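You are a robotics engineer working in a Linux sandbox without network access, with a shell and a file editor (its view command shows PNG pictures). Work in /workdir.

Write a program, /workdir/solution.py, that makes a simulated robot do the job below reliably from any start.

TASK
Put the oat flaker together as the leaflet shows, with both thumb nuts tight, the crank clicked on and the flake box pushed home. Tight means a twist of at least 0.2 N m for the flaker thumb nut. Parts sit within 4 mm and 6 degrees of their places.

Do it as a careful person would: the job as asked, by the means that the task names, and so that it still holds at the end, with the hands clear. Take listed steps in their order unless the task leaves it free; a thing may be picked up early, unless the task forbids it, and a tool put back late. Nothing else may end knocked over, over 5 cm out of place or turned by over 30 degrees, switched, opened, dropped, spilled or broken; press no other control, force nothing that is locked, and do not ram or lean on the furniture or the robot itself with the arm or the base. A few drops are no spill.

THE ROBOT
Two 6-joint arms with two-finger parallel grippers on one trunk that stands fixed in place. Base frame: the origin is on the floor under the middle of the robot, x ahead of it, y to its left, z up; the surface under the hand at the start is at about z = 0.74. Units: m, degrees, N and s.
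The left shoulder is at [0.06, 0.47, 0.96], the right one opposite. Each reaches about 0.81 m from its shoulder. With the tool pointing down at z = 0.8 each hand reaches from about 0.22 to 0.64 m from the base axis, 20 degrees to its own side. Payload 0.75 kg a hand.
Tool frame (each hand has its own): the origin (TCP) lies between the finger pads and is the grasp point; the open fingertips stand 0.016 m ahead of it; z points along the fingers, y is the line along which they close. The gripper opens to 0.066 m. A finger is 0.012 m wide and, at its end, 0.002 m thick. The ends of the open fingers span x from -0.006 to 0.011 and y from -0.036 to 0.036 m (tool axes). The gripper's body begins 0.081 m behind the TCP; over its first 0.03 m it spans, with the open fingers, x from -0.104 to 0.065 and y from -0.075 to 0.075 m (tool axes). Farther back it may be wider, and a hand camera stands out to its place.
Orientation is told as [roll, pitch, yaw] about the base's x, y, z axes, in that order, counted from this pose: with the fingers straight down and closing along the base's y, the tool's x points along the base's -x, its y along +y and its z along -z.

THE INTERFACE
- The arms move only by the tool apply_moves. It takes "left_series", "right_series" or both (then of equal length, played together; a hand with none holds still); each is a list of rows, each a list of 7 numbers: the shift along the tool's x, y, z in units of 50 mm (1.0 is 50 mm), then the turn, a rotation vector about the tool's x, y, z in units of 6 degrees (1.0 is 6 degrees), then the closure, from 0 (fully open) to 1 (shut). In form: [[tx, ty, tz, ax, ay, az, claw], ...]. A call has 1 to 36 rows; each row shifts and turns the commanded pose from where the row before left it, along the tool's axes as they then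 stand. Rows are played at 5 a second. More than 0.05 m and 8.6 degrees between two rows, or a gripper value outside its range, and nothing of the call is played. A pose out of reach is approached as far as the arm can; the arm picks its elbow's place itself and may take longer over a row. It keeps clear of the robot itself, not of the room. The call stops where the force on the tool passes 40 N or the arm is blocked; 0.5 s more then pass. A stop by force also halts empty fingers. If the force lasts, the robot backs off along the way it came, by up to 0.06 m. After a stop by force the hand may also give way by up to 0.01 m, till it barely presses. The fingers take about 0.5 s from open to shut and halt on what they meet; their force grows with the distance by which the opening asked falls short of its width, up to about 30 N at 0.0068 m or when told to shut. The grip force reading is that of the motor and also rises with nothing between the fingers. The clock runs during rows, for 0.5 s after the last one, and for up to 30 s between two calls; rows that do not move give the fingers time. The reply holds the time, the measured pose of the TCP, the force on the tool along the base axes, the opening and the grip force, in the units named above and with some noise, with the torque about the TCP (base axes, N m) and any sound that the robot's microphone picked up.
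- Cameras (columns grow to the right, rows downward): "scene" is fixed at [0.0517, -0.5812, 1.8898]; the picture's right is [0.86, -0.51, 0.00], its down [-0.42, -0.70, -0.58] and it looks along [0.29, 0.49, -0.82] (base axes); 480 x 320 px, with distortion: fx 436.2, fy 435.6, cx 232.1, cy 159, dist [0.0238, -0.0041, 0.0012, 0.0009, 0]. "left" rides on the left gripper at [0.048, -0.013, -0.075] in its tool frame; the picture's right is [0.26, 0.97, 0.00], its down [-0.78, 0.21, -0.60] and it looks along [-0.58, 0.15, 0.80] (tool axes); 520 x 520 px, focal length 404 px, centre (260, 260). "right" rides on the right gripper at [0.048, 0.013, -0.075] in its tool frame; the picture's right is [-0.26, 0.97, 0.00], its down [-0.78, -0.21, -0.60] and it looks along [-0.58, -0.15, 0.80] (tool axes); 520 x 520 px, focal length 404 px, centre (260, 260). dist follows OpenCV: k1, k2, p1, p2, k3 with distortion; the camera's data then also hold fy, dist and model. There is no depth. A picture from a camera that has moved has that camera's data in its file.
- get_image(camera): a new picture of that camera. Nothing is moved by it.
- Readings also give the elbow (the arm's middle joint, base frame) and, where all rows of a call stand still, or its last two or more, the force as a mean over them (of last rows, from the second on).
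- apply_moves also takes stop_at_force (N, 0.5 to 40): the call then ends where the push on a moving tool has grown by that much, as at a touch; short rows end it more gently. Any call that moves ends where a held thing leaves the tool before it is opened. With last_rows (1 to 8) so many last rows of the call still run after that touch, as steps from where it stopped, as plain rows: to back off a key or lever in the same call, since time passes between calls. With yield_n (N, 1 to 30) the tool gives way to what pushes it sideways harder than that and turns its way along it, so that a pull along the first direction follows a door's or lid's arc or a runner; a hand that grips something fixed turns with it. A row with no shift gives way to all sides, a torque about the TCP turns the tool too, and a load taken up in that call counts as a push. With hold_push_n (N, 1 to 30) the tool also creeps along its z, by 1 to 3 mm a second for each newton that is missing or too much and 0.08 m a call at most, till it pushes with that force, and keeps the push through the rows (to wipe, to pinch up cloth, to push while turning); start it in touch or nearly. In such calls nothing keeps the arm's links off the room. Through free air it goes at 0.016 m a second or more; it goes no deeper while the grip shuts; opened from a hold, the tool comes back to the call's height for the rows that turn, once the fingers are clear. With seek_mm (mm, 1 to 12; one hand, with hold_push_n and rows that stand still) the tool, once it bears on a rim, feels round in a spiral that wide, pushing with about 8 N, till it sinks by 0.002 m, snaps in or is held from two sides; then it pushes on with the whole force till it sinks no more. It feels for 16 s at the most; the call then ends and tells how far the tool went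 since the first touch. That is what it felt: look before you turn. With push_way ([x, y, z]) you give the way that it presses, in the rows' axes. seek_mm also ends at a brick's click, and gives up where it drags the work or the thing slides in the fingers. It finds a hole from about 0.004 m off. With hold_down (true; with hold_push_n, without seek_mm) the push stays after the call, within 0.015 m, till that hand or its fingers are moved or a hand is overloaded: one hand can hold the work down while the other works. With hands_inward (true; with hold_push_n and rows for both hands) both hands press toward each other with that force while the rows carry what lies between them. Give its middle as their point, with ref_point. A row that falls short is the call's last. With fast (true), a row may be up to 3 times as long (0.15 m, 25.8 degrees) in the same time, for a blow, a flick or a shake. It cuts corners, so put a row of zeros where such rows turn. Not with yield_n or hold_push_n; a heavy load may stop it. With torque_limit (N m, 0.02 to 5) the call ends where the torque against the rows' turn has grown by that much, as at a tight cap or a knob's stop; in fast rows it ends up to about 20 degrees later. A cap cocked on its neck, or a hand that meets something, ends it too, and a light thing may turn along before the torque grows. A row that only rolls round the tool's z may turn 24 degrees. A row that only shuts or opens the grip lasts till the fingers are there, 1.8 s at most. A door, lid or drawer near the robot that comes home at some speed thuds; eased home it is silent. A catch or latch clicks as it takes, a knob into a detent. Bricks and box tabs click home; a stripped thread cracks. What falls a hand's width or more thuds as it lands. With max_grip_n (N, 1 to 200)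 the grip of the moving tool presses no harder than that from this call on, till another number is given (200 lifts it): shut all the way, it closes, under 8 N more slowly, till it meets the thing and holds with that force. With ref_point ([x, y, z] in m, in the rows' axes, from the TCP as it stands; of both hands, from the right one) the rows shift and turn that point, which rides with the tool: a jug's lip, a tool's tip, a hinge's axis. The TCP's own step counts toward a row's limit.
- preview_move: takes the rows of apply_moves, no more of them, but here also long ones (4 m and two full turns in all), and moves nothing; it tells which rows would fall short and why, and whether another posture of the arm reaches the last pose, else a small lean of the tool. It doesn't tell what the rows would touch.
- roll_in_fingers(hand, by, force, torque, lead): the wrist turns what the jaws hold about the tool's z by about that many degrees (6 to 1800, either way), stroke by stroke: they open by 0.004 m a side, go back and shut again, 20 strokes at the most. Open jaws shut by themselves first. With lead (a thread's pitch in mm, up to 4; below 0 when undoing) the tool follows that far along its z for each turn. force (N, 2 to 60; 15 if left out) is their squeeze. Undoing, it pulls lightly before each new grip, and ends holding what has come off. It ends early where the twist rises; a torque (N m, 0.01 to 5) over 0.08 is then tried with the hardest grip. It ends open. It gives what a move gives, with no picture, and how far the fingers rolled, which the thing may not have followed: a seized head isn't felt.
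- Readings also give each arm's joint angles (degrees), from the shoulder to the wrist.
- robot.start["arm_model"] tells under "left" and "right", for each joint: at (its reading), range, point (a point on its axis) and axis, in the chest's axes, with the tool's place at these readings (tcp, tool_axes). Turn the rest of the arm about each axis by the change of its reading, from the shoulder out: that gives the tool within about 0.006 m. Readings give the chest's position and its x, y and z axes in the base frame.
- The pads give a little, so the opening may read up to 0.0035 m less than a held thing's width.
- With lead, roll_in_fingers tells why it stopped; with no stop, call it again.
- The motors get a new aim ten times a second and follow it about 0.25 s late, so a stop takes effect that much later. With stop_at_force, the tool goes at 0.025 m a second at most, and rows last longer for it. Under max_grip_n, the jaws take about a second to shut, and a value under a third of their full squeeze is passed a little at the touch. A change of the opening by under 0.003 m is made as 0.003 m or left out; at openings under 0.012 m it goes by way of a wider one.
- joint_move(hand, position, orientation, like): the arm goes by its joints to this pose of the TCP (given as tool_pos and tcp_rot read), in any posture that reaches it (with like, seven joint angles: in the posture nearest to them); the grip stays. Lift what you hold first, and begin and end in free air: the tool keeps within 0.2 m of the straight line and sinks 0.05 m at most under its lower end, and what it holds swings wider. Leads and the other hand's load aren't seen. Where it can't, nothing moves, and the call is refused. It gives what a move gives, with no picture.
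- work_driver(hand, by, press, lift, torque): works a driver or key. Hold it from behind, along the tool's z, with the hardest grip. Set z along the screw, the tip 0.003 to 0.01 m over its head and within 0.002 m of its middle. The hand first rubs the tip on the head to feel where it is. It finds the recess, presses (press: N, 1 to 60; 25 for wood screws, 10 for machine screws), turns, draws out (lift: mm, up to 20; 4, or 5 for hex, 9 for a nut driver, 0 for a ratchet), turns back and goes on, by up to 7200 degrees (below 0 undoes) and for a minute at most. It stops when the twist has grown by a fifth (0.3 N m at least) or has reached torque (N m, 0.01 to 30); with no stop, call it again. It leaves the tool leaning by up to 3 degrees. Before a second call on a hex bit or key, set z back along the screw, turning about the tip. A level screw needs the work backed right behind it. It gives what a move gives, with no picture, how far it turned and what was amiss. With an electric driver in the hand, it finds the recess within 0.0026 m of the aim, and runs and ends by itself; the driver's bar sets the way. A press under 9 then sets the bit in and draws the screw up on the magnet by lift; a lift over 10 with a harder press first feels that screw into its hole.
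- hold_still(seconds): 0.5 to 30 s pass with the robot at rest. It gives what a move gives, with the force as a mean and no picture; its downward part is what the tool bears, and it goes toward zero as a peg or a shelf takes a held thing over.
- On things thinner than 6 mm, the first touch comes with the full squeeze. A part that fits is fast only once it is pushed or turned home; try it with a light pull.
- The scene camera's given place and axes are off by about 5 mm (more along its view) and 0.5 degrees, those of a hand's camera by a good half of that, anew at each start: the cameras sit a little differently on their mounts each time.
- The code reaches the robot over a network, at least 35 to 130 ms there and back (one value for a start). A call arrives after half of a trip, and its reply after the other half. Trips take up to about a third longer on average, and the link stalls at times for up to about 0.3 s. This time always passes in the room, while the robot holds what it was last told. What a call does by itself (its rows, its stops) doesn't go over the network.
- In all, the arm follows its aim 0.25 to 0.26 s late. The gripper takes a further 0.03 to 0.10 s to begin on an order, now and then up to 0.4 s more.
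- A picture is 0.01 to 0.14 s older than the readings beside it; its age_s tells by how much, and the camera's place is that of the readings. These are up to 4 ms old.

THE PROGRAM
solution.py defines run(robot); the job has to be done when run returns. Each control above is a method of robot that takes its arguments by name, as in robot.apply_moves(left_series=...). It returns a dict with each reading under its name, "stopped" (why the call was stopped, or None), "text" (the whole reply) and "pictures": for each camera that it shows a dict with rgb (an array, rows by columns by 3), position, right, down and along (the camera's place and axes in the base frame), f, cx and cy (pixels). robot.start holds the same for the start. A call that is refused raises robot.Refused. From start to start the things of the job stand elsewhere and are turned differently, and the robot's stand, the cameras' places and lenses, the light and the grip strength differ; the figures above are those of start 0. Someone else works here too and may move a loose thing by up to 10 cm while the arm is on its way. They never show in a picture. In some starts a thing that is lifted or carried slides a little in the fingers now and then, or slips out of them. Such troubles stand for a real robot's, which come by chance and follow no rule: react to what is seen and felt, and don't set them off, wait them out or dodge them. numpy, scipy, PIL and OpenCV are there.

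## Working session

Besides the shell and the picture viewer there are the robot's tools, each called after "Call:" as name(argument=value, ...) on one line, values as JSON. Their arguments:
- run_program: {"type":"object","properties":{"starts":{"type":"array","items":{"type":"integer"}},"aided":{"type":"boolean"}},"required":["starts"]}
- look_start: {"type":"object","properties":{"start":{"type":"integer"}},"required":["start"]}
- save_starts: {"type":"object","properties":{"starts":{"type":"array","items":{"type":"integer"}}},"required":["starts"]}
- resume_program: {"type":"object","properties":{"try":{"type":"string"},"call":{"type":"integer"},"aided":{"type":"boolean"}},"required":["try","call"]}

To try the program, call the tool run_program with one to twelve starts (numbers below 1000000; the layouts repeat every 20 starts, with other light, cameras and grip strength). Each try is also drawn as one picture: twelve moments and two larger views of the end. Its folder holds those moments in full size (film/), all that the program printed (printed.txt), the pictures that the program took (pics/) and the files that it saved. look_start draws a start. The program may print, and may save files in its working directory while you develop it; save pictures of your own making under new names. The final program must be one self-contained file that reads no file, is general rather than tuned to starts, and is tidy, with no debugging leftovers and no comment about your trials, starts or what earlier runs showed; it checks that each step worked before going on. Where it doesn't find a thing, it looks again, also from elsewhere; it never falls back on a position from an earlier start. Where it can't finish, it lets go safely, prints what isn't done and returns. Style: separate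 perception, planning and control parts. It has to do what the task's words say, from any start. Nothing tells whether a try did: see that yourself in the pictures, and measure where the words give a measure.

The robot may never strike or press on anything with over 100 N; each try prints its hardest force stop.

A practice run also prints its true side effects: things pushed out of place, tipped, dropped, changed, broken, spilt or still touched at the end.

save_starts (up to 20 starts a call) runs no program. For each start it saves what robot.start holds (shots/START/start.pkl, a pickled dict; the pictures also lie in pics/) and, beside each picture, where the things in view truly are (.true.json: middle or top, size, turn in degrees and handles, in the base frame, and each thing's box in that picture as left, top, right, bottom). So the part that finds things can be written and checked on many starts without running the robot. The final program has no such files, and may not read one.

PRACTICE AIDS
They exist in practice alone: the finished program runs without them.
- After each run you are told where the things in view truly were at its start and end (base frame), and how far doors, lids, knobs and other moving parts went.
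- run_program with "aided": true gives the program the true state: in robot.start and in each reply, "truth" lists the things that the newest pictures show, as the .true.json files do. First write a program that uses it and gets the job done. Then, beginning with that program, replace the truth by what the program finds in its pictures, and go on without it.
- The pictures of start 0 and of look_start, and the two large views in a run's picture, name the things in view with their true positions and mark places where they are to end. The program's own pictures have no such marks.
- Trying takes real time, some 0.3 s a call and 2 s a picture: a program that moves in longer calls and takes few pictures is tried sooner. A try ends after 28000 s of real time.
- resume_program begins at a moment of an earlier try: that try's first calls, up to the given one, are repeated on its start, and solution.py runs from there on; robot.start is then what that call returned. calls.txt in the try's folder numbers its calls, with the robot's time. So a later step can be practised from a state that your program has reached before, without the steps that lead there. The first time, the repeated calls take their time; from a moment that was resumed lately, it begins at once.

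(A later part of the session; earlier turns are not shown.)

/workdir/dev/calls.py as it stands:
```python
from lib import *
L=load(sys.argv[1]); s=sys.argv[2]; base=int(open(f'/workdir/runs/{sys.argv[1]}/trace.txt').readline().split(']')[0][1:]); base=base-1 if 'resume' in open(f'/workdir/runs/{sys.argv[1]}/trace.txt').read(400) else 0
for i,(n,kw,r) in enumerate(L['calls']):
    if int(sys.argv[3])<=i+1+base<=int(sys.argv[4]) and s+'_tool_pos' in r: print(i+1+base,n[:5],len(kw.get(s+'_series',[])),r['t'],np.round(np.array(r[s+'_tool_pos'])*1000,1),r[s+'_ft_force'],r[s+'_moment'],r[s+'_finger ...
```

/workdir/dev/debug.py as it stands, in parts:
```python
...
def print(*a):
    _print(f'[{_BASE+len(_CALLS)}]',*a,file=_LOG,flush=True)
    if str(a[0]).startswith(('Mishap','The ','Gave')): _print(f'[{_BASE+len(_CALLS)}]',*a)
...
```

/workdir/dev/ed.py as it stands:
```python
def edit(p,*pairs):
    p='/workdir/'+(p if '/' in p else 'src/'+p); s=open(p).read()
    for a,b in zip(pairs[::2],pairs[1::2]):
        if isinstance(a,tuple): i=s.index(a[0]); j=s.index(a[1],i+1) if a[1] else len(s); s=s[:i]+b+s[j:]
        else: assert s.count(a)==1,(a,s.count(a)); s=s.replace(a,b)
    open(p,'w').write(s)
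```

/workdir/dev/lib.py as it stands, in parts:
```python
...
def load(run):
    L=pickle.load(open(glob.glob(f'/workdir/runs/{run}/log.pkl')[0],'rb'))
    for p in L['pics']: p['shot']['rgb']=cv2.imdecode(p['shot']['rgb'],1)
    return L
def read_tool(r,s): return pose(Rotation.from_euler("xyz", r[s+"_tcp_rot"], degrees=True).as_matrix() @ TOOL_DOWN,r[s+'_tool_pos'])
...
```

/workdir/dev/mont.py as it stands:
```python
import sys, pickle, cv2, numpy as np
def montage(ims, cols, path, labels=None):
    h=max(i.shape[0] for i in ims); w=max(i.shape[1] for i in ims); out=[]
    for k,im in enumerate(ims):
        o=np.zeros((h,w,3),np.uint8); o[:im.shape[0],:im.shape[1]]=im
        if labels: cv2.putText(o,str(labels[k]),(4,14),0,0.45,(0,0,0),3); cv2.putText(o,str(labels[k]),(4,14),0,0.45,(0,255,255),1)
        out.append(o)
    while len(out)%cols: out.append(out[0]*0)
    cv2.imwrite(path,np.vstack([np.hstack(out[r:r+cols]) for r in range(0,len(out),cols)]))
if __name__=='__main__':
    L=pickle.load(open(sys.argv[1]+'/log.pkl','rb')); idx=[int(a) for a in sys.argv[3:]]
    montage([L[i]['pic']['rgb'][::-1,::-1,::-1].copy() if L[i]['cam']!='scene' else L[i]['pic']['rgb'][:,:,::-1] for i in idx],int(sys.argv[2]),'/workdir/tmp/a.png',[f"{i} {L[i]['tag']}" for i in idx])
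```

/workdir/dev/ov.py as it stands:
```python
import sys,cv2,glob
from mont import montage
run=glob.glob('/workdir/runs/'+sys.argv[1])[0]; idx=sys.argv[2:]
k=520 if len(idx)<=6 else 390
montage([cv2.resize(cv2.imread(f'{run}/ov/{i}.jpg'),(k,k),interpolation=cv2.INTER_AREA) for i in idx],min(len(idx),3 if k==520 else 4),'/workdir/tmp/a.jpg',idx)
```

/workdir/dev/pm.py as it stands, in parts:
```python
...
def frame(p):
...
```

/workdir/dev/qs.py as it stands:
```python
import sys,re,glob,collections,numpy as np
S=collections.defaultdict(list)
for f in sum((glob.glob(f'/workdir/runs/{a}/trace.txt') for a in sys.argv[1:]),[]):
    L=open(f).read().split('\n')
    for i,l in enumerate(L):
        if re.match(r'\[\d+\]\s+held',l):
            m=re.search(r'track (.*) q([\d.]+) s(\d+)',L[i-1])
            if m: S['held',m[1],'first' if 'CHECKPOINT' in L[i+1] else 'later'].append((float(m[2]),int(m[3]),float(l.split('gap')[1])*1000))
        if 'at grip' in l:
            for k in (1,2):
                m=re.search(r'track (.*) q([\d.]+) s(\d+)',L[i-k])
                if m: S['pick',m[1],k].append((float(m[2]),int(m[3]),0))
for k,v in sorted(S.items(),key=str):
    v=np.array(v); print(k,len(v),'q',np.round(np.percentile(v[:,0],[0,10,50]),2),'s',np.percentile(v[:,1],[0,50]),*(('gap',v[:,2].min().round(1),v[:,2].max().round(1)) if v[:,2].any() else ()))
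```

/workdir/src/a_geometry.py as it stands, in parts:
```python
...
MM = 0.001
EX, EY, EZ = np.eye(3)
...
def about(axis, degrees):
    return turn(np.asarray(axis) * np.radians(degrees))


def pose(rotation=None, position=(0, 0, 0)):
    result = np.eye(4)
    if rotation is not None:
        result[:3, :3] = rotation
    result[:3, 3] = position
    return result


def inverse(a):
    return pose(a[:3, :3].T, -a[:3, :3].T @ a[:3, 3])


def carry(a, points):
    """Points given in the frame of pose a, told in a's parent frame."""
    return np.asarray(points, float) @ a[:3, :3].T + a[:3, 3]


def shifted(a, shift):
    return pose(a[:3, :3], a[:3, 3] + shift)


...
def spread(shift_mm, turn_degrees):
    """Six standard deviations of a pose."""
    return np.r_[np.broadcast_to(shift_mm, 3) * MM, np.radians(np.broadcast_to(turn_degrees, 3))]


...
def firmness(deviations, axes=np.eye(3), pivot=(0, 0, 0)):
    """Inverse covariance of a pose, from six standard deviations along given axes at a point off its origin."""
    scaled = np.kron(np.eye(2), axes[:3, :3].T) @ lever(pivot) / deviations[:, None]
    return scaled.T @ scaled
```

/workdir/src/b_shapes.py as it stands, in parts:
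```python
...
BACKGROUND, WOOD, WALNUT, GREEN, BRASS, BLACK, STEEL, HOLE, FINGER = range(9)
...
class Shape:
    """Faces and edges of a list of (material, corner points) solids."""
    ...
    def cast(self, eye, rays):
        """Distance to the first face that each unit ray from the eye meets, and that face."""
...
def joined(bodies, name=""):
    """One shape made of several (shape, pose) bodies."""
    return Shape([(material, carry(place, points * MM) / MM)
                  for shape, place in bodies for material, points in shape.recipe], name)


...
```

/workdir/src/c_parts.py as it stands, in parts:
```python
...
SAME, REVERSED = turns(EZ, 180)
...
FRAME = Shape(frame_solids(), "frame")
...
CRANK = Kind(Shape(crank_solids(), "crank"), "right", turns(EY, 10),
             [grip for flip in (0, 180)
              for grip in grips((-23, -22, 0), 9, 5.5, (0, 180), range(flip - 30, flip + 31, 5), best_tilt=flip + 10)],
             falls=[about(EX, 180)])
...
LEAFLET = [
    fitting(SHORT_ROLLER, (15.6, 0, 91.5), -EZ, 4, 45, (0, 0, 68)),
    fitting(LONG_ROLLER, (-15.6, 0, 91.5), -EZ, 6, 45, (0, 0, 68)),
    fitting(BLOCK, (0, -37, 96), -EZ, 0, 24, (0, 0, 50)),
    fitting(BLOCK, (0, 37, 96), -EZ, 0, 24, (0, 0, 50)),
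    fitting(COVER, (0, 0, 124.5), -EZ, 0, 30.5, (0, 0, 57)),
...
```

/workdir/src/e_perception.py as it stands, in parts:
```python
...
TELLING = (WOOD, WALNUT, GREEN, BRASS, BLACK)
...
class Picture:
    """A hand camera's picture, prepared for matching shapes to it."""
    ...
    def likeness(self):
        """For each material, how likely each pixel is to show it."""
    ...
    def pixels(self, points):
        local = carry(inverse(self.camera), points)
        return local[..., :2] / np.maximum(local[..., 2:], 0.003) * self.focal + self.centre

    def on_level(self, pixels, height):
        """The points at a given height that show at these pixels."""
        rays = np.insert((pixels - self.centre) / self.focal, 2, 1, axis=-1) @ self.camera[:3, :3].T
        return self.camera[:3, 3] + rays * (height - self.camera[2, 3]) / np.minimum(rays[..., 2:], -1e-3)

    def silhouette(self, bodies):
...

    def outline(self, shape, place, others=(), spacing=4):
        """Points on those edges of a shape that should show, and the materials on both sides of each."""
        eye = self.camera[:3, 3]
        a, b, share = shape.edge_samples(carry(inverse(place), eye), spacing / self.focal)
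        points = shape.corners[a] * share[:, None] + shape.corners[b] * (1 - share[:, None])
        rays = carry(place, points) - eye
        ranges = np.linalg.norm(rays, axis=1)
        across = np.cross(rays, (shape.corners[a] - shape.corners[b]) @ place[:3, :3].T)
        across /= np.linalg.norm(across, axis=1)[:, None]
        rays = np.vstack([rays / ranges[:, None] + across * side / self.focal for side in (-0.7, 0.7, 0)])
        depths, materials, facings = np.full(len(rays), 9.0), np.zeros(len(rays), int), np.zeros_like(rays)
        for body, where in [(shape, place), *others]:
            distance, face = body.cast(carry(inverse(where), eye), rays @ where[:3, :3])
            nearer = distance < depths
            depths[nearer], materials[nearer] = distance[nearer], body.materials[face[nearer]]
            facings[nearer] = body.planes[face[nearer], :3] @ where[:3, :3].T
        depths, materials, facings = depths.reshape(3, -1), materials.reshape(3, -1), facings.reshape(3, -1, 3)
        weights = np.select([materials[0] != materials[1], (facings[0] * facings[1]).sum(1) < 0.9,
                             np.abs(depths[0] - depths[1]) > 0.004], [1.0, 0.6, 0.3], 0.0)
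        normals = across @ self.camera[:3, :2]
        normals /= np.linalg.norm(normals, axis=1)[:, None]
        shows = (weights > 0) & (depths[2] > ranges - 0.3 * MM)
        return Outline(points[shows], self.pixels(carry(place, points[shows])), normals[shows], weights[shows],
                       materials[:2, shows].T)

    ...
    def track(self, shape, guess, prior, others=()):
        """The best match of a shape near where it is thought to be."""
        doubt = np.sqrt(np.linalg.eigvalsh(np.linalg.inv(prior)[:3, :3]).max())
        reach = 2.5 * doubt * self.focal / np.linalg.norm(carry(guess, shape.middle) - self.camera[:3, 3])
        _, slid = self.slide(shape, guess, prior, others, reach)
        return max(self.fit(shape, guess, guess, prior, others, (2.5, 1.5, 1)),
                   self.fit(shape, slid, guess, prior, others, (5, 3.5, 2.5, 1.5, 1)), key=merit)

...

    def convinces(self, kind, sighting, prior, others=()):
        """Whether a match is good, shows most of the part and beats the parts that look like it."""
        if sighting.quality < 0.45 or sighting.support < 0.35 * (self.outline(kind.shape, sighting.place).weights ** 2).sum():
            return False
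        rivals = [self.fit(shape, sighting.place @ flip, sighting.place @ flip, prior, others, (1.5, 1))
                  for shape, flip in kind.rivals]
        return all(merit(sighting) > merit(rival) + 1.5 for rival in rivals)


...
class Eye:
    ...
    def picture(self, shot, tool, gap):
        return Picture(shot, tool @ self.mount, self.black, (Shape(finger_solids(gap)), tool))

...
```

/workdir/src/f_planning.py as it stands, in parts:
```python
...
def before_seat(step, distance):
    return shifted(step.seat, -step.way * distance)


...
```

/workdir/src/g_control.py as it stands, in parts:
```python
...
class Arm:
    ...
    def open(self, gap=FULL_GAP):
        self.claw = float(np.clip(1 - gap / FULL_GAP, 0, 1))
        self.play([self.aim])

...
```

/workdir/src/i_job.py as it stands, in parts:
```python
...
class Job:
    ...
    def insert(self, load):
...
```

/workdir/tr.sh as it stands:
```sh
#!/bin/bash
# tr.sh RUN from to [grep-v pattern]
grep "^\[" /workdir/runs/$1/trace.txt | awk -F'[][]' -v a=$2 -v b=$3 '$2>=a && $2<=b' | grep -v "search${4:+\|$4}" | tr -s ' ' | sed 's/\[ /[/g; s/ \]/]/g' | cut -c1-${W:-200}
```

View /workdir/tmp/a.jpg

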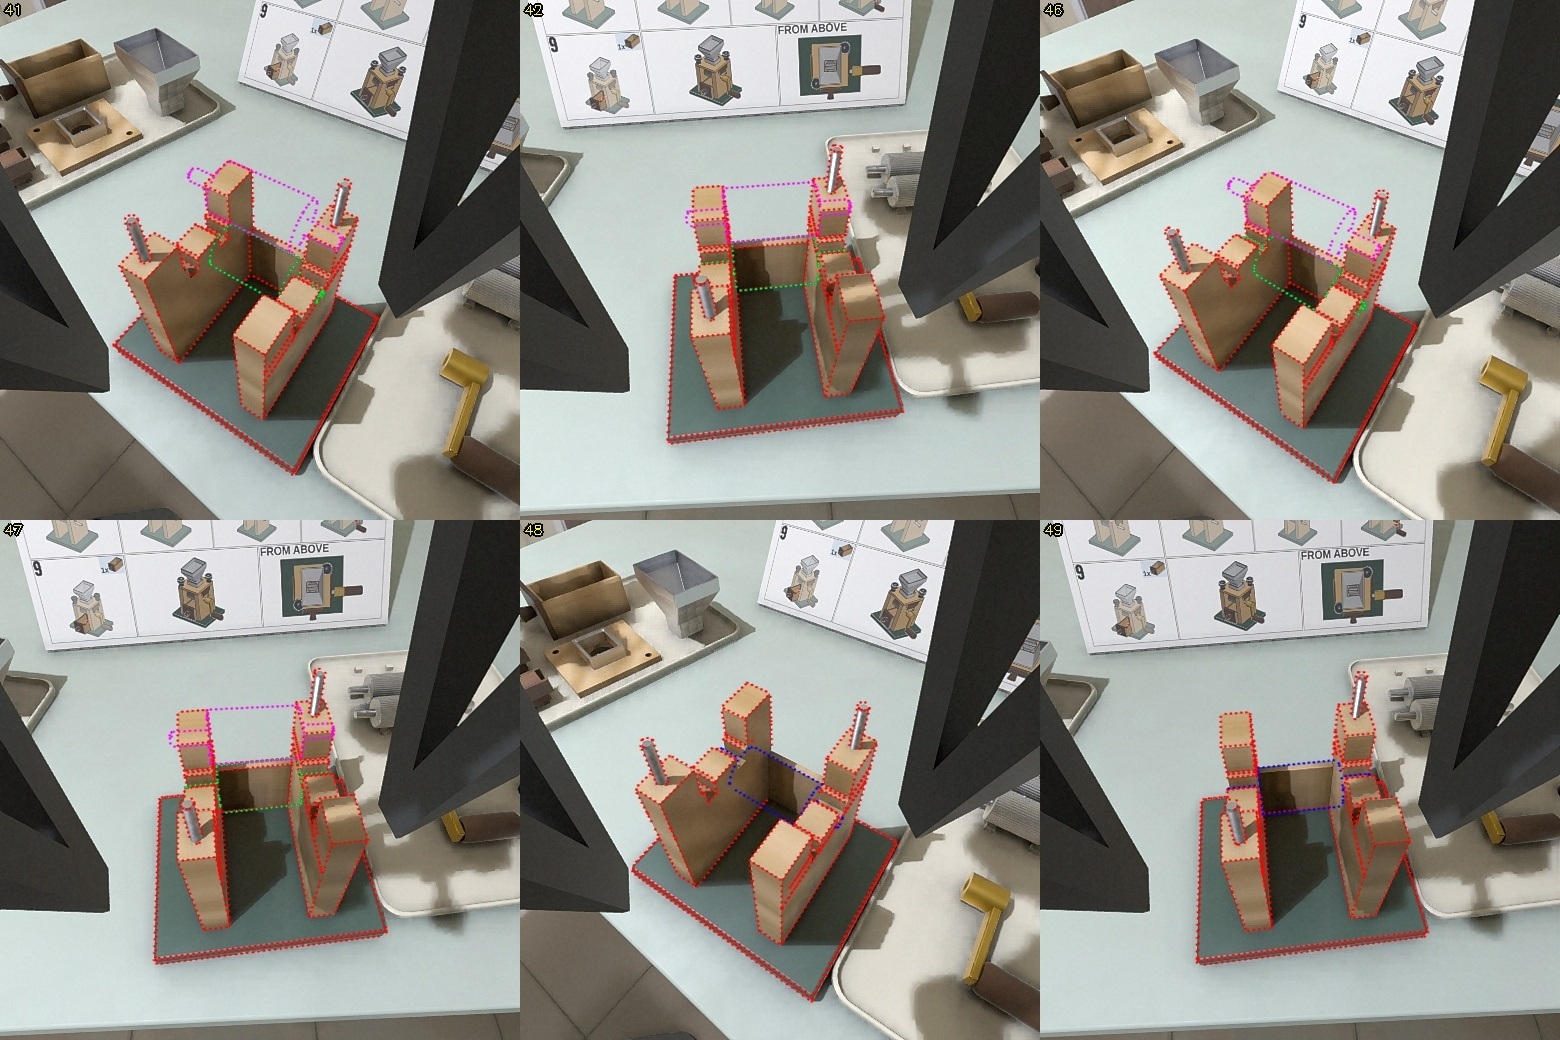

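```bash
cd /workdir && cat dev/ed.py; cat src/b_shapes.py | head -75; python - <<'E'
from dev.ed import edit
edit('e_perception.py',
'''    def on_level(self, pixels, height):
        """The points at a given height that show at these pixels."""
        rays = np.insert((pixels - self.centre) / self.focal, 2, 1, axis=-1) @ self.camera[:3, :3].T
''','''    def rays(self, pixels):
        return np.insert((pixels - self.centre) / self.focal, 2, 1, axis=-1) @ self.camera[:3, :3].T

    def on_level(self, pixels, height):
        """The points at a given height that show at these pixels."""
        rays = self.rays(pixels)
''',
'''    def outline(self, shape, place, others=(), spacing=4):''',
'''    def first_hits(self, rays, bodies):
        """How far each ray goes till it meets one of the bodies, and the material and facing there."""
        depths, materials, facings = np.full(len(rays), 9.0), np.zeros(len(rays), int), np.zeros_like(rays)
        for shape, place in bodies:
            distance, face = shape.cast(carry(inverse(place), self.camera[:3, 3]), rays @ place[:3, :3])
            nearer = distance < depths
            depths[nearer], materials[nearer] = distance[nearer], shape.materials[face[nearer]]
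            facings[nearer] = shape.planes[face[nearer], :3] @ place[:3, :3].T
        return depths, materials, facings

    def outline(self, shape, place, others=(), spacing=4):''',
'''        depths, materials, facings = np.full(len(rays), 9.0), np.zeros(len(rays), int), np.zeros_like(rays)
        for body, where in [(shape, place), *others]:
            distance, face = body.cast(carry(inverse(where), eye), rays @ where[:3, :3])
            nearer = distance < depths
            depths[nearer], materials[nearer] = distance[nearer], body.materials[face[nearer]]
            facings[nearer] = body.planes[face[nearer], :3] @ where[:3, :3].T
''','''        depths, materials, facings = self.first_hits(rays, [(shape, place), *others])
''',
'''    def convinces(self''','''    def colour_lead(self, shape, place, others):
        """How much better the colours where a shape should show suit it than they suit what lies behind it."""
        rows, columns = 4 * np.array(np.nonzero((self.silhouette([(shape, place)]) * self.clear)[::4, ::4]))
        rays = self.rays(np.c_[columns, rows])
        own, behind = (self.first_hits(rays, bodies)[1] for bodies in ([(shape, place), *others], others))
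        telling = (own != behind) & (np.isin(own, TELLING) | np.isin(behind, TELLING))
        lead = self.likeness[own, rows, columns] - self.likeness[behind, rows, columns]
        return lead[telling].sum() / (telling.sum() + 10)

    def convinces(self''')
E
cat > dev/t10.py <<'E'
from lib import *
import re
FL=[FRAME]+[joined([(FRAME,SAME),*[(s.kind.shape,s.seat@(pose(about(EY,-90)) if s.kind is CRANK else SAME)) for s in LEAFLET[:i]]],'flaker') for i in range(1,11)]
out=[]
for run in sys.argv[1:]:
    L=load(run); tr=open(f'/workdir/runs/{run}/trace.txt').read()
    cks=[int(m) for m in re.findall(r'\[(\d+)\] CHECKPOINT fit',tr)]+[99999]
    for i,c in enumerate(cks):
        ns=[n for n,p in enumerate(L['pics']) if p['call']<=c and any(f['name'] in('frame','flaker') for f in p['fits'])][-(6 if i==0 else 2):]
        for n in ns:
            p=L['pics'][n]; pic=picture(p); f=[f for f in p['fits'] if f['name'] in('frame','flaker')][0]; frame=f['result'][0]
            hands=[(Shape(r),T) for r,T in f['others'] if r[0][0]==FINGER]
            for j,truth in ((i-1,1),(i,0)):
                if not 0<=j<10: continue
                st=LEAFLET[j]; oth=[(FL[j],frame),*hands]
                for d in ((0,) if truth else (0,st.entry)):
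                    g=frame@before_seat(st,d)@(pose(about(EY,-90)) if st.kind is CRANK else SAME)
                    s=pic.track(st.kind.shape,g,firmness(spread(4,5)),oth)
                    if s.support>20: out.append((j,truth,s.quality,pic.colour_lead(st.kind.shape,s.place,oth),int(run.split('start')[1]),n))
o=np.array(out)
for j in range(10):
    for t in (1,0):
        m=o[(o[:,0]==j)&(o[:,1]==t)]
        if len(m): print(f'{LEAFLET[j].kind.shape.name:14s}',t,len(m),'q',np.percentile(m[:,2],[0,10,50,90,100]),'lead',np.percentile(m[:,3],[0,10,50,90,100]),m[(m[:,3]*(1 if t else -1)).argmin(),4:].astype(int))
E
cd dev; time python t10.py 030_start{20,22,23,26,27,28,31,32,33,34}
```

```text
def edit(p,*pairs):
    p='/workdir/'+(p if '/' in p else 'src/'+p); s=open(p).read()
    for a,b in zip(pairs[::2],pairs[1::2]):
        if isinstance(a,tuple): i=s.index(a[0]); j=s.index(a[1],i+1) if a[1] else len(s); s=s[:i]+b+s[j:]
        else: assert s.count(a)==1,(a,s.count(a)); s=s.replace(a,b)
    open(p,'w').write(s)
# ======================================================================================
# Shapes: every thing is a union of convex solids, given in mm
# ======================================================================================

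BACKGROUND, WOOD, WALNUT, GREEN, BRASS, BLACK, STEEL, HOLE, FINGER = range(9)


def cuboid(x, y, z):
    return np.array(list(itertools.product(x, y, z)), float)


def slab(outline_xz, y):
    return np.array([(x, side, z) for x, z in outline_xz for side in y], float)


def lathe(axis, centre, profile, facets=24):
    """Round solid along a base axis; the profile lists (place along the axis, radius)."""
    angles = np.arange(facets) * 2 * np.pi / facets
    ring = np.c_[np.cos(angles), np.sin(angles)] * (1 + (np.pi / facets) ** 2 / 3)
    return np.vstack([np.insert(centre + radius * ring, axis, along, axis=1) for along, radius in profile])


def funnel_walls(low, high, wall):
    """The four walls of a rectangular duct between two levels (half x, half y, z)."""
    walls = []
    for axis, sign in itertools.product((0, 1), (-1, 1)):
        corners = []
        for (half_x, half_y, z), inset, end in itertools.product((low, high), (0, wall), (-1, 1)):
            signs = (sign, end) if axis == 0 else (end, sign)
            corners.append((signs[0] * (half_x - inset), signs[1] * (half_y - inset), z))
        walls.append(np.array(corners))
    return walls


def ball_around(points):
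    middle = (points.min(0) + points.max(0)) / 2
    return middle, np.linalg.norm(points - middle, axis=1).max()


class Shape:
    """Faces and edges of a list of (material, corner points) solids."""

    def __init__(self, solids, name=""):
        planes, materials, starts, edges, corners = [], [], [], [], []
        for material, points in solids:
            hull = ConvexHull(points * MM)
            alike = np.abs(hull.equations[:, None] - hull.equations[None]).max(2) < 1e-6
            firsts, face_of = np.unique(alike.argmax(1), return_inverse=True)
            for facet, neighbours in enumerate(hull.neighbors):
                for corner, other in enumerate(neighbours):
                    if other > facet and face_of[other] != face_of[facet]:
                        ends = np.delete(hull.simplices[facet], corner) + len(corners)
                        edges.append([*ends, face_of[facet] + len(planes), face_of[other] + len(planes)])
            starts.append(len(planes))
            planes.extend(hull.equations[firsts])
            materials.extend([material] * len(firsts))
            corners.extend(hull.points)
        self.planes, self.materials = np.array(planes), np.array(materials)
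        self.edges, self.corners = np.array(edges), np.array(corners)
        self.solids = list(zip(starts, starts[1:] + [len(planes)]))
        self.recipe, self.name = solids, name
        self.balls = [ball_around(points * MM) for _, points in solids]
        self.middle, self.radius = ball_around(self.corners)

    @cached_property
    def skin(self):
        """Points some millimetres apart along all edges."""
        points = np.vstack([np.linspace(a, b, 2 + int(np.linalg.norm(a - b) / 0.006))
                            for a, b in self.corners[self.edges[:, :2]]])
        return points[np.unique(np.round(points / 0.003), axis=0, return_index=True)[1]]

    def distance(self, points):
        """How far the nearest of the points stays outside, at the least."""
        points = points[np.linalg.norm(points - self.middle, axis=1) < self.radius + 0.03]
        heights = self.planes[:, :3] @ points.T + self.planes[:, 3:]
short roller   1 13 q [0.49 0.54 0.6  0.71 0.74] lead [0.09 0.13 0.43 0.59 0.63] [26 37]
short roller   0 72 q [0.18 0.25 0.34 0.53 0.62] lead [-0.91 -0.85 -0.73 -0.52 -0.1 ] [26 20]
long roller    1 10 q [0.37 0.37 0.41 0.5  0.54] lead [0.35 0.38 0.44 0.51 0.51] [20 54]
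long roller    0 18 q [0.18 0.2  0.24 0.31 0.32] lead [-0.84 -0.82 -0.73 -0.62 -0.58] [23 35]
bearing block  1 20 q [0.48 0.52 0.56 0.64 0.69] lead [0.42 0.44 0.67 0.75 0.78] [33 64]
bearing block  1 18 q [0.38 0.44 0.59 0.62 0.64] lead [0.14 0.25 0.82 0.87 0.88] [22 73]
cover          1 20 q [0.53 0.56 0.64 0.68 0.7 ] lead [0.58 0.6  0.63 0.73 0.74] [32 85]
cover          0 37 q [0.07 0.12 0.17 0.21 0.23] lead [-0.89 -0.87 -0.78 -0.38 -0.27] [32 73]
thumb nut      1 10 q [0.51 0.54 0.59 0.71 0.72] lead [0.06 0.07 0.1  0.15 0.23] [ 20 111]
thumb nut      1 10 q [0.55 0.61 0.65 0.68 0.7 ] lead [0.13 0.21 0.3  0.51 0.54] [ 32 122]
hopper         1 20 q [0.6  0.68 0.71 0.76 0.76] lead [0.   0.   0.24 0.47 0.65] [ 22 143]
hopper         0 16 q [0.12 0.14 0.18 0.31 0.32] lead [-0.57 -0.54 -0.3  -0.13 -0.04] [ 33 124]
crank          1 10 q [0.61 0.61 0.69 0.74 0.76] lead [0.64 0.66 0.75 0.84 0.84] [ 28 154]
flake box      1 20 q [0.39 0.45 0.48 0.57 0.59] lead [0.54 0.59 0.75 0.86 0.9 ] [ 26 177]
real	1m4.546s
user	1m3.275s
sys	0m1.429s
```

```bash
cd /workdir
for a in "20 436 452" "23 276 288" "34 606 619" "21 562 576" "26 700 713" "24 1276 1283"; do set -- $a; echo "== $1"; W=150 ./tr.sh 030_start$1 $2 $3 "cam\|held\|CHECK\|cheapest\|loose" | tail -8; done; cd dev; python qs.py "030_*" | cut -c1-150
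```

```text
== 20
[440] pic112 track flaker q0.00 s0 at [431.8 3.3 739.5] -1.1 [0. 0. 0. 0. 0. 0.]
[440] inspect thumb nut None [-0.4 -0.1 2.9 -0.4 -0.3 -0.] [0. 0. 0. 0. 0. 0.]
[443] pic113 track thumb nut q0.79 s30 at [396.2 -266.1 742.9] 6.0 [-0.1 0.1 0.1 -0. -0. 0.]
[443] pic113 track crank q0.74 s68 at [441. -163. 751.9] -12.8 [0. 0.2 -0.2 0. -0. 0.1]
[443] plan thumb nut bend 1 pick z [-0.26 -0.03 -0.97] x6 m16 put z [0.19 0.18 -0.97] x-136 m11 room [12.8, 4.5]
[447] pic114 track thumb nut q0.66 s51 at [395.6 -266.7 743.9] 5.0 [-0.8 -0.5 1.2 -0. -0.1 -0.8]
[449] pic115 track thumb nut q0.00 s0 at [395.8 -266.3 743.8] 5.0 [0.2 0.3 -0.1 -0. 0. 0.]
[449] Mishap: the thumb nut is no longer where it was.
== 23
[277] inspect cover None [0.5 -0.4 -0.2 0.2 -0.3 0.1] [0. 0. 0. 0. 0. 0.]
[281] pic86 track thumb nut q0.83 s34 at [413. -383.9 744.] 5.7 [-1. 0. 0.1 -0. -0. -0.]
[281] pic86 track thumb nut q0.82 s32 at [358.4 -388.4 744.2] 5.4 [-0.9 0.1 0.4 0. -0. 0.1]
[281] pic86 track crank q0.79 s77 at [424.6 -272.6 753.3] 4.9 [-0.2 0.8 0.2 0.1 -0. 0.1]
[281] plan thumb nut bend 1 pick z [-0.31 0.14 -0.94] x-24 m21 put z [0.22 0.27 -0.94] x-129 m13 room [13.1, 6.0]
[285] pic87 track thumb nut q0.66 s54 at [414.7 -383.2 746.] 5.4 [1.6 0.7 2. -0. -0.2 -0.2]
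[287] pic88 track thumb nut q0.03 s3 at [413.7 -381.7 748.] 5.4 [-1. 1.5 2.1 -0. -0. -0.1]
[287] Mishap: the thumb nut is no longer where it was.
== 34
[607] pic136 track crank q0.73 s65 at [428.9 -206.2 752.8] -5.6 [-0.6 0.3 0. 0.1 -0. 0.4]
[607] plan crank bend 1 pick z [0.26 -0.02 -0.97] x174 m15 put z [0.42 0.05 -0.91] x-173 m28 room [6.4, 3.1]
[611] pic137 track crank q0.67 s114 at [428.2 -208.2 754.7] -6.0 [-0.4 -1.9 1.2 0.1 0.2 -0.3]
[613] pic138 track crank q0.57 s124 at [428. -208.1 755.1] -5.8 [-0.2 0.1 0.5 0.3 0.1 0.2]
[617] at grip [12.2 12.84 14.3 1.99 -2.36 0.96]
[618] Mishap: the crank is not in the fingers.
== 21
[564] pic127 track hopper q0.67 s171 at [544. 310.2 740.2] 113.5 [-2.1 -1. 1.1 -0.1 -0.3 0.6]
[564] pic127 track flake box q0.65 s138 at [425. 379. 745.] 23.5 [-0.4 -0.3 1.6 0.1 0.3 0.3]
[564] plan hopper bend 1 pick z [0.2 -0.46 -0.86] x113 m30 put z [0.5 0.01 -0.87] x-179 m12 room [30.0, 30.0]
[568] pic128 track hopper q0.71 s250 at [541.3 310.5 742.1] 113.2 [-2.2 0.4 0.9 0.2 0.8 -0.3]
[570] pic129 track hopper q0.75 s288 at [541.5 310.8 742.4] 113.4 [0.2 0.3 0.3 0.1 -0.1 0.2]
[574] at grip [-1.11 0.76 -2.85 0.23 0.38 -0.21]
[575] Mishap: the hopper is not in the fingers.
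== 26
[708] advance [-48.2 0.4 1.6 0.1 0.2 -0.2] [-1.5 3.6 0.5]
[709] advance [-42.9 -0.4 1.2 0. 0.1 -0.3] [-1.6 2.8 -0.2]
[710] advance [-41.4 0.1 1.2 0.1 0.1 -0.2] [-1.8 4.4 0.5]
[711] pic160 track flake box q0.33 s111 at [378.5 -12.7 754.] -0.6 [-0. 0.2 -0.1 0.1 0.1 0.2]
[711] pic160 track flaker q0.29 s137 at [424.4 -13.9 739.6] -0.7 [0.3 -0.7 -0.4 -0.1 -0.4 -0.]
[712] pic161 track flaker q0.51 s274 at [424.7 -13.2 740.] -0.7 [0.7 -0. -0. 0.4 0.1 0.]
[712] pic161 track flake box q0.30 s19 at [379.3 -13.6 754.] -1.1 [0. -0.7 -0. 0.1 0.1 -0.5]
[712] Mishap: the flake box could not be seen at the frame.
== 24
[1276] pic250 track flake box q0.68 s123 at [509.8 382.5 743.2] -11.2 [0. 0.3 0. 0.1 -0. 0.1]
[1276] plan flake box bend -1 pick z [0.69 -0.14 -0.71] x169 m13 put z [0.69 0.15 -0.71] x-167 m10 room [11.9, 8.1]
[1279] >> apply_moves left hand out of reach, approached as far as the arm can: row 14 (row 14: the arm can't take that pose from this posture; short 
[1280] pic251 track flake box q0.78 s113 at [510.2 379.7 744.3] -11.3 [0.4 -2.9 1.2 -0.1 -0.2 -0.2]
[1282] pic252 track flake box q0.68 s208 at [511.2 379.4 742.] -11.5 [1. -0.2 -2.3 -0.1 -0.1 -0.1]
[1282] REFUSED apply_moves row 14 steps farther than a row can; nothing moved
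[1282] Mishap: row 14 steps farther than a row can; nothing moved.
('held', 'bearing block', 'first') 24 q [0.31 0.35 0.52] s [ 70. 125.] gap 24.1 24.4
('held', 'bearing block', 'later') 74 q [0.33 0.37 0.46] s [ 53. 104.] gap 24.1 24.4
('held', 'cover', 'first') 13 q [0.54 0.59 0.63] s [290. 360.] gap 39.4 39.6
('held', 'cover', 'later') 36 q [0.55 0.56 0.61] s [271. 353.] gap 39.4 39.6
('held', 'crank', 'first') 12 q [0.45 0.47 0.5 ] s [78.  93.5] gap 4.9 5.3
('held', 'crank', 'later') 47 q [0.36 0.38 0.42] s [64. 78.] gap 4.9 5.3
('held', 'flake box', 'first') 14 q [0.42 0.44 0.52] s [155.  198.5] gap 52.8 53.2
('held', 'flake box', 'later') 47 q [0.31 0.34 0.52] s [103. 186.] gap 52.8 53.2
('held', 'hopper', 'first') 12 q [0.63 0.68 0.77] s [312.  348.5] gap 57.2 57.4
('held', 'hopper', 'later') 37 q [0.61 0.7  0.74] s [133. 336.] gap 2.3 57.4
('held', 'long roller', 'first') 12 q [0.67 0.71 0.74] s [127.  139.5] gap 29.2 29.5
('held', 'long roller', 'later') 37 q [0.43 0.49 0.7 ] s [ 31. 116.] gap 29.2 29.5
('held', 'short roller', 'first') 12 q [0.65 0.69 0.76] s [114.  130.5] gap 29.2 29.5
('held', 'short roller', 'later') 39 q [0.13 0.44 0.65] s [ 24. 116.] gap 29.2 29.5
('held', 'thumb nut', 'first') 24 q [0.65 0.66 0.7 ] s [71. 78.] gap 24.8 25.9
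('held', 'thumb nut', 'later') 74 q [0.6  0.64 0.69] s [65. 75.] gap 24.8 25.9
('pick', 'bearing block', 1) 24 q [0.5  0.52 0.6 ] s [105.  140.5]
('pick', 'bearing block', 2) 24 q [0.51 0.56 0.63] s [ 95. 122.]
('pick', 'cover', 1) 13 q [0.57 0.64 0.7 ] s [290. 356.]
('pick', 'cover', 2) 13 q [0.62 0.64 0.69] s [274. 298.]
('pick', 'crank', 1) 14 q [0.56 0.56 0.58] s [111.  126.5]
('pick', 'crank', 2) 14 q [0.62 0.63 0.67] s [109. 123.]
('pick', 'flake box', 1) 16 q [0.52 0.56 0.64] s [135.  194.5]
('pick', 'flake box', 2) 16 q [0.64 0.66 0.74] s [133. 187.]
('pick', 'hopper', 1) 14 q [0.55 0.65 0.76] s [134.  295.5]
('pick', 'hopper', 2) 14 q [0.64 0.66 0.74] s [153. 248.]
('pick', 'long roller', 1) 16 q [0.68 0.72 0.76] s [120. 130.]
('pick', 'long roller', 2) 16 q [0.64 0.7  0.75] s [ 97. 103.]
('pick', 'short roller', 1) 12 q [0.71 0.75 0.77] s [103. 126.]
('pick', 'short roller', 2) 12 q [0.73 0.74 0.77] s [ 82. 103.]
('pick', 'thumb nut', 1) 24 q [0.63 0.63 0.66] s [60.  66.5]
('pick', 'thumb nut', 2) 24 q [0.61 0.64 0.68] s [50. 56.]
```

```bash
cd /workdir/dev && python calls.py 030_start34 right 610 619| cut -c1-100; python calls.py 030_start21 left 569 576| cut -c1-100; W=170 ../tr.sh 030_start21 576 640 "cam\|CHECK\|cheapest\|flaker\|box" | tail -22; python - <<'E'
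import cv2,numpy as np
def g(r,n): 
    x=cv2.imread(f'/workdir/runs/030_start{r}/ov/{n}.jpg'); x=cv2.resize(x,(390,390),interpolation=cv2.INTER_AREA); cv2.putText(x,f'{r}:{n}',(2,14),0,.5,(0,255,255)); return x
cv2.imwrite('/workdir/tmp/a.jpg',np.vstack([np.hstack([g(20,114),g(20,115),g(23,87),g(23,88)]),np.hstack([g(34,138),g(21,129),g(26,160),g(26,161)])]))
E
```

```text
610 apply 10 1064.7 [ 389.2 -207.6  835.7] [1.3, -0.4, 1.7] [-0.09, 0.12, -0.04] 0.028 0.2
612 apply 8 1067.1 [ 394.  -211.   801.2] [-0.7, -1.0, 1.0] [-0.07, 0.06, -0.08] 0.028 0.0
614 apply 8 1069.5 [ 417.  -197.1  782.4] [-5.5, -4.4, 12.0] [-0.36, 0.19, -0.07] 0.0283 0.8
615 apply 2 1070.5 [ 415.  -198.3  782. ] [5.8, 6.2, 14.8] [-0.19, 0.04, -0.04] 0.0273 0.0
616 apply 2 1071.5 [ 414.6 -198.5  782. ] [6.2, 6.2, 16.2] [-0.26, 0.04, 0.04] 0.0273 0.1
617 apply 2 1072.5 [ 414.1 -198.9  782. ] [5.8, 6.1, 22.0] [-0.31, 0.04, 0.0] 0.0269 0.0
618 apply 1 1073.5 [ 415.2 -208.6  781. ] [0.2, -1.5, 25.5] [-0.13, 0.18, -0.03] 0.0 26.0
619 apply 0 1074.3 [ 415.2 -208.5  781. ] [0.5, -0.8, 27.2] [-0.13, 0.23, -0.03] 0.0 25.7
569 apply 7 1054.3 [537.7 334.6 846.7] [-3.8, 1.2, 0.9] [0.02, 0.07, -0.09] 0.0657 0.0
571 apply 8 1056.9 [546.7 316.  820. ] [-1.7, 0.9, 0.7] [0.0, 0.05, -0.03] 0.0657 0.1
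572 apply 2 1057.9 [538.8 317.5 814.7] [1.0, 0.4, 1.7] [-0.03, -0.07, 0.04] 0.0657 0.1
573 apply 2 1058.9 [540.3 317.6 814.7] [3.0, -0.8, -1.0] [-0.01, 0.06, -0.07] 0.0657 0.0
574 apply 2 1059.9 [540.8 317.1 815.2] [3.4, -0.8, -2.7] [-0.02, 0.09, -0.05] 0.0657 0.1
575 apply 1 1061.2 [543.3 316.7 823.3] [-0.1, -0.1, -0.1] [-0.05, -0.03, 0.02] 0.0 25.5
576 apply 2 1062.2 [542.9 317.6 823. ] [-1.0, 0.7, 0.4] [-0.02, -0.06, 0.09] 0.0 25.8
[593] pic134 track hopper q0.71 s150 at [614.8 313.1 756.5] -74.3 [0.2 0.3 -1.3 0.1 0.1 -0.1]
[593] loose [('hopper', [615, 313, 757])]
[597] pic135 track hopper q0.67 s153 at [613.5 312.2 758.6] -74.6 [-1.2 -1. 1.9 -0.3 0.4 -0.3]
[599] pic136 track hopper q0.67 s134 at [613.8 312.2 756.9] -74.5 [0.3 -0.1 -1.7 0. 0.1 0.]
[602] at grip [0.27 -1.32 -0.32 0.02 -0.64 -0.06]
[605] pic137 track hopper q0.84 s133 at [615.8 308.6 801.7] -75.5 [1.6 -1.1 -0.5 -0.9 1. -1.1]
[605] held [-0.57 1.45 1.34 -0.93 -2.03 0.37] gap 0.0023
[615] pic138 track hopper q0.67 s192 at [579.9 305.6 740.2] -0.4 [-0.8 2. -2.7 0. -0. -0.4]
[615] plan hopper bend 1 pick z [0.5 -0. -0.87] x180 m14 put z [0.5 0.02 -0.87] x-178 m11 room [30.0, 30.0]
[619] pic139 track hopper q0.65 s192 at [577.8 304. 742.3] 179.3 [-2.2 -1.6 2.3 -0.2 0.4 -0.3]
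[621] pic140 track hopper q0.69 s261 at [577.7 304.2 742.4] 179.4 [-0.1 0.2 0.1 0. 0.1 0.1]
[625] at grip [-0.19 0.47 0.24 -0.18 0. -0.35]
[628] pic141 track hopper q0.74 s337 at [574.8 302.4 791.5] 179.4 [-0.6 -0.1 -0.2 -0.2 -0.1 0.3]
[628] held [0.86 -0.1 0.05 -0.19 0.04 -0.36] gap 0.0574
[633] pic142 track hopper q0.75 s343 at [430.7 0.3 909.9] -177.8 [0.2 -0. 0.1 -0.1 -0.1 0.1]
[633] held [0.66 -0.15 0.08 -0.16 -0.09 -0.45] gap 0.0574
[634] pic143 track hopper q0.75 s151 at [433.6 3.6 907.6] -177.5 [2.5 2.1 -0.8 -0.1 -0.1 -0.1]
[634] gauged [1.2 4.5 37.5 0.4 -0.4 0.1] [1. -0.6 0.7]
[636] pic144 track hopper q0.77 s348 at [426.4 -0.5 886.2] -177.6 [-0.2 0.2 -0. 0.2 0.1 0.]
[636] held [0.82 0.09 0. -0.36 0.03 -0.35] gap 0.0574
[637] pic145 track hopper q0.76 s138 at [428.9 2.1 884.5] -177.3 [0.5 -0. -0. -0.2 -0. 0.]
[637] gauged [-2.8 3.6 13.8 1. 0.7 0.3] [-2.1 3.4 0.3]
```

View /workdir/tmp/a.jpg

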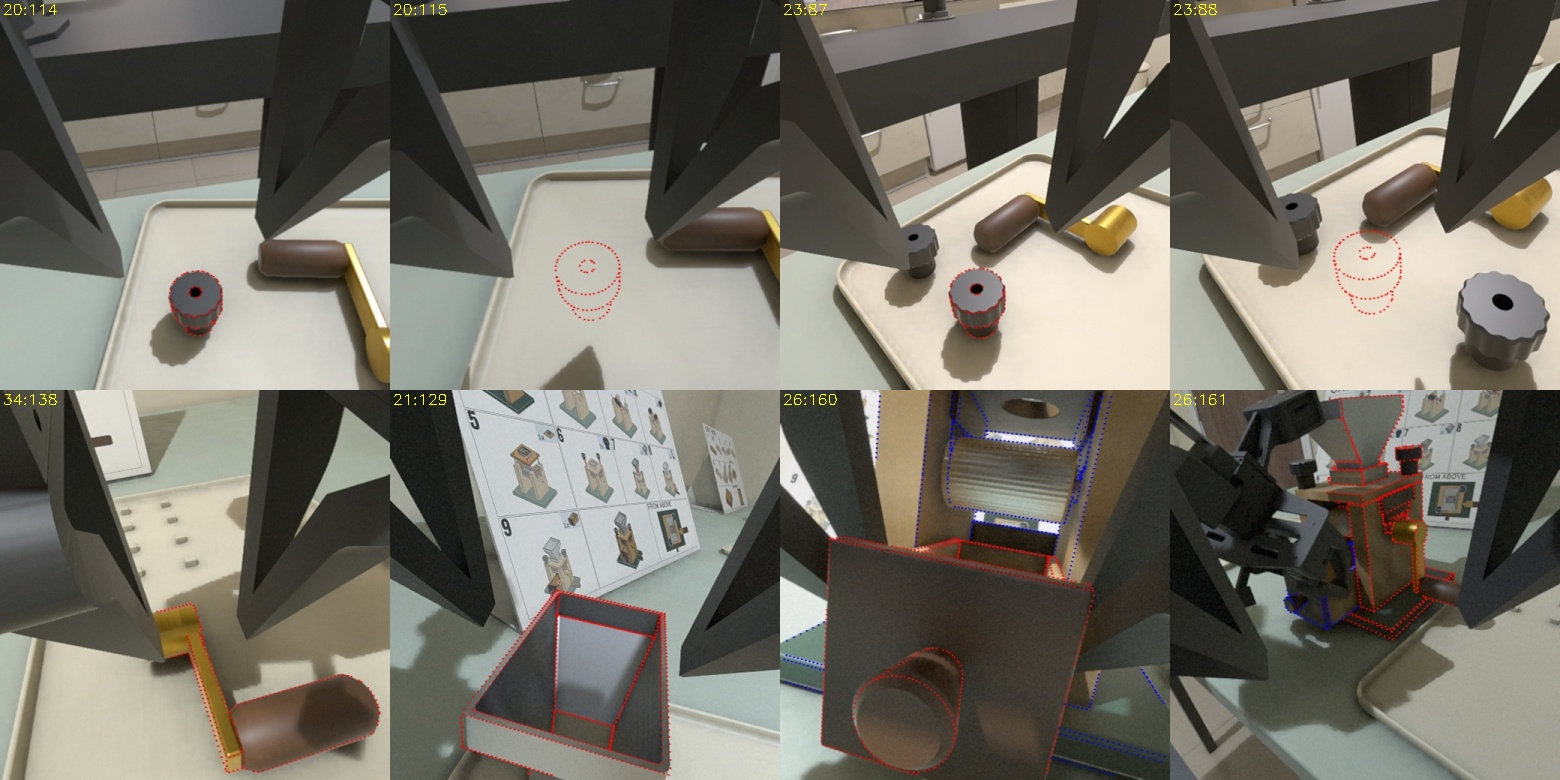

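```bash
cd /workdir/dev && W=130 ../tr.sh 030_start34 619 660 "cam\|CHECK\|cheapest\|flaker\|box" | head -8;  W=130 ../tr.sh 030_start21 576 592 "cam\|CHECK\|cheapest\|flaker" | tail -6; cat > t11.py <<'E'
from lib import *
import re
res={}
for run in sorted(glob.glob('/workdir/runs/'+sys.argv[1])):
    L=pickle.load(open(run+'/log.pkl','rb')); tr=open(run+'/trace.txt').read()
    for m in re.finditer(r'\[(\d+)\] +pic\d+ track ([a-z ]+) q.*\n(?:.*>>.*\n)*\[(\d+)\] +at grip \[(.*)\]',tr):
        a,b=int(m[1]),int(m[3]); s=L['calls'][a-1][1]['camera']; d=np.array(m[4].split(),float)[:3]*MM
        if np.linalg.norm(d)>6*MM: continue
        T=read_tool(L['calls'][b-1][2],s); G=shifted(T,-d)
        ys=[(inverse(G)@read_tool(L['calls'][i][2],s))[1,3]*1000 for i in [a-2,*range(a,b)]]
        res.setdefault(m[2],[]).append((abs(ys[0]),abs(ys[1]),np.abs(ys[1:]).max(),np.linalg.norm(d)*1000))
for k,v in res.items(): print(f'{k:14s}',len(v),'before/first/max/final: med',np.median(v,0).round(1),'max',np.max(v,0).round(1))
E
python t11.py "030_*"; python ov.py 030_start21 130 133 134 138
```

```text
[630] pic140 track crank q0.05 s5 at [416.6 -81.8 830.7] 3.1 [0.7 -1.2 0.8 1.5 1.7 -1.5]
[630] pic140 track crank q0.05 s5 at [417.1 -82.5 829.7] 3.4 [1.2 -1.9 -0.2 2.7 0.6 -0.9]
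[630] pic140 track crank q0.05 s5 at [417.5 -82.5 829.] 4.2 [1.7 -1.9 -0.9 3.5 -0.9 -0.4]
[632] pic141 track crank q0.05 s5 at [412.9 -57.6 828.] 5.2 [-1.2 2.8 -1.9 -3.2 0.6 -1.]
[632] pic141 track crank q0.07 s8 at [417.8 -56.6 833.] 6.2 [3.8 3.7 3.1 -3.5 -1.4 -0.6]
[632] pic141 track crank q0.05 s5 at [408.7 -58.8 825.2] 4.1 [-5.4 1.6 -4.7 -1.6 -0.2 -2.1]
[634] pic142 track crank q0.02 s1 at [396.5 -234.8 753.2] 5.7 [-1.2 2.3 -0.1 -0. 0. -0.3]
[634] loose [('crank', [433, -203, 753])]
[589] pic132 track hopper q0.24 s73 at [427.7 -2.8 886.6] -3.5 [-3.3 -0.1 0.7 -1.7 1.7 -5.5]
[589] pic132 track hopper q0.26 s70 at [437.9 -3.1 866.2] -1.0 [6.8 -0.4 -5.7 0. 0.4 -3.1]
[589] pic132 track hopper q0.26 s70 at [437.9 -3.1 866.2] -1.0 [6.8 -0.4 -5.7 0. 0.4 -3.1]
[591] pic133 track hopper q0.14 s37 at [553.6 307.4 744.5] 9.9 [9.7 -4.2 2.1 0. -0.2 3.9]
[591] pic133 track flake box q0.62 s121 at [438.6 372. 744.9] 27.0 [13.7 -6.9 -0.1 0.1 -0.1 3.4]
[591] loose [('hopper', [615, 313, 758]), ('flake box', [439, 372, 744])]
short roller   12 before/first/max/final: med [1.2 1.2 1.5 1.2] max [3.5 3.8 3.8 4.6]
long roller    11 before/first/max/final: med [0.9 0.3 0.3 0.9] max [3.4 3.2 3.2 1.5]
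bearing block  24 before/first/max/final: med [1.2 1.1 1.1 1. ] max [3.7 4.4 4.4 2. ]
cover          13 before/first/max/final: med [1.4 1.3 1.5 1. ] max [2.2 1.9 1.9 1.3]
thumb nut      24 before/first/max/final: med [1.2 0.8 0.9 0.9] max [5.8 4.5 4.5 2.7]
hopper         14 before/first/max/final: med [1.9 1.1 1.2 1.3] max [3.5 4.3 4.3 3.2]
crank          12 before/first/max/final: med [1.3 1.1 1.3 0.9] max [3.3 3.2 3.2 1.4]
flake box      16 before/first/max/final: med [1.5 0.9 1.5 1.1] max [2.5 2.3 2.9 2.7]
```

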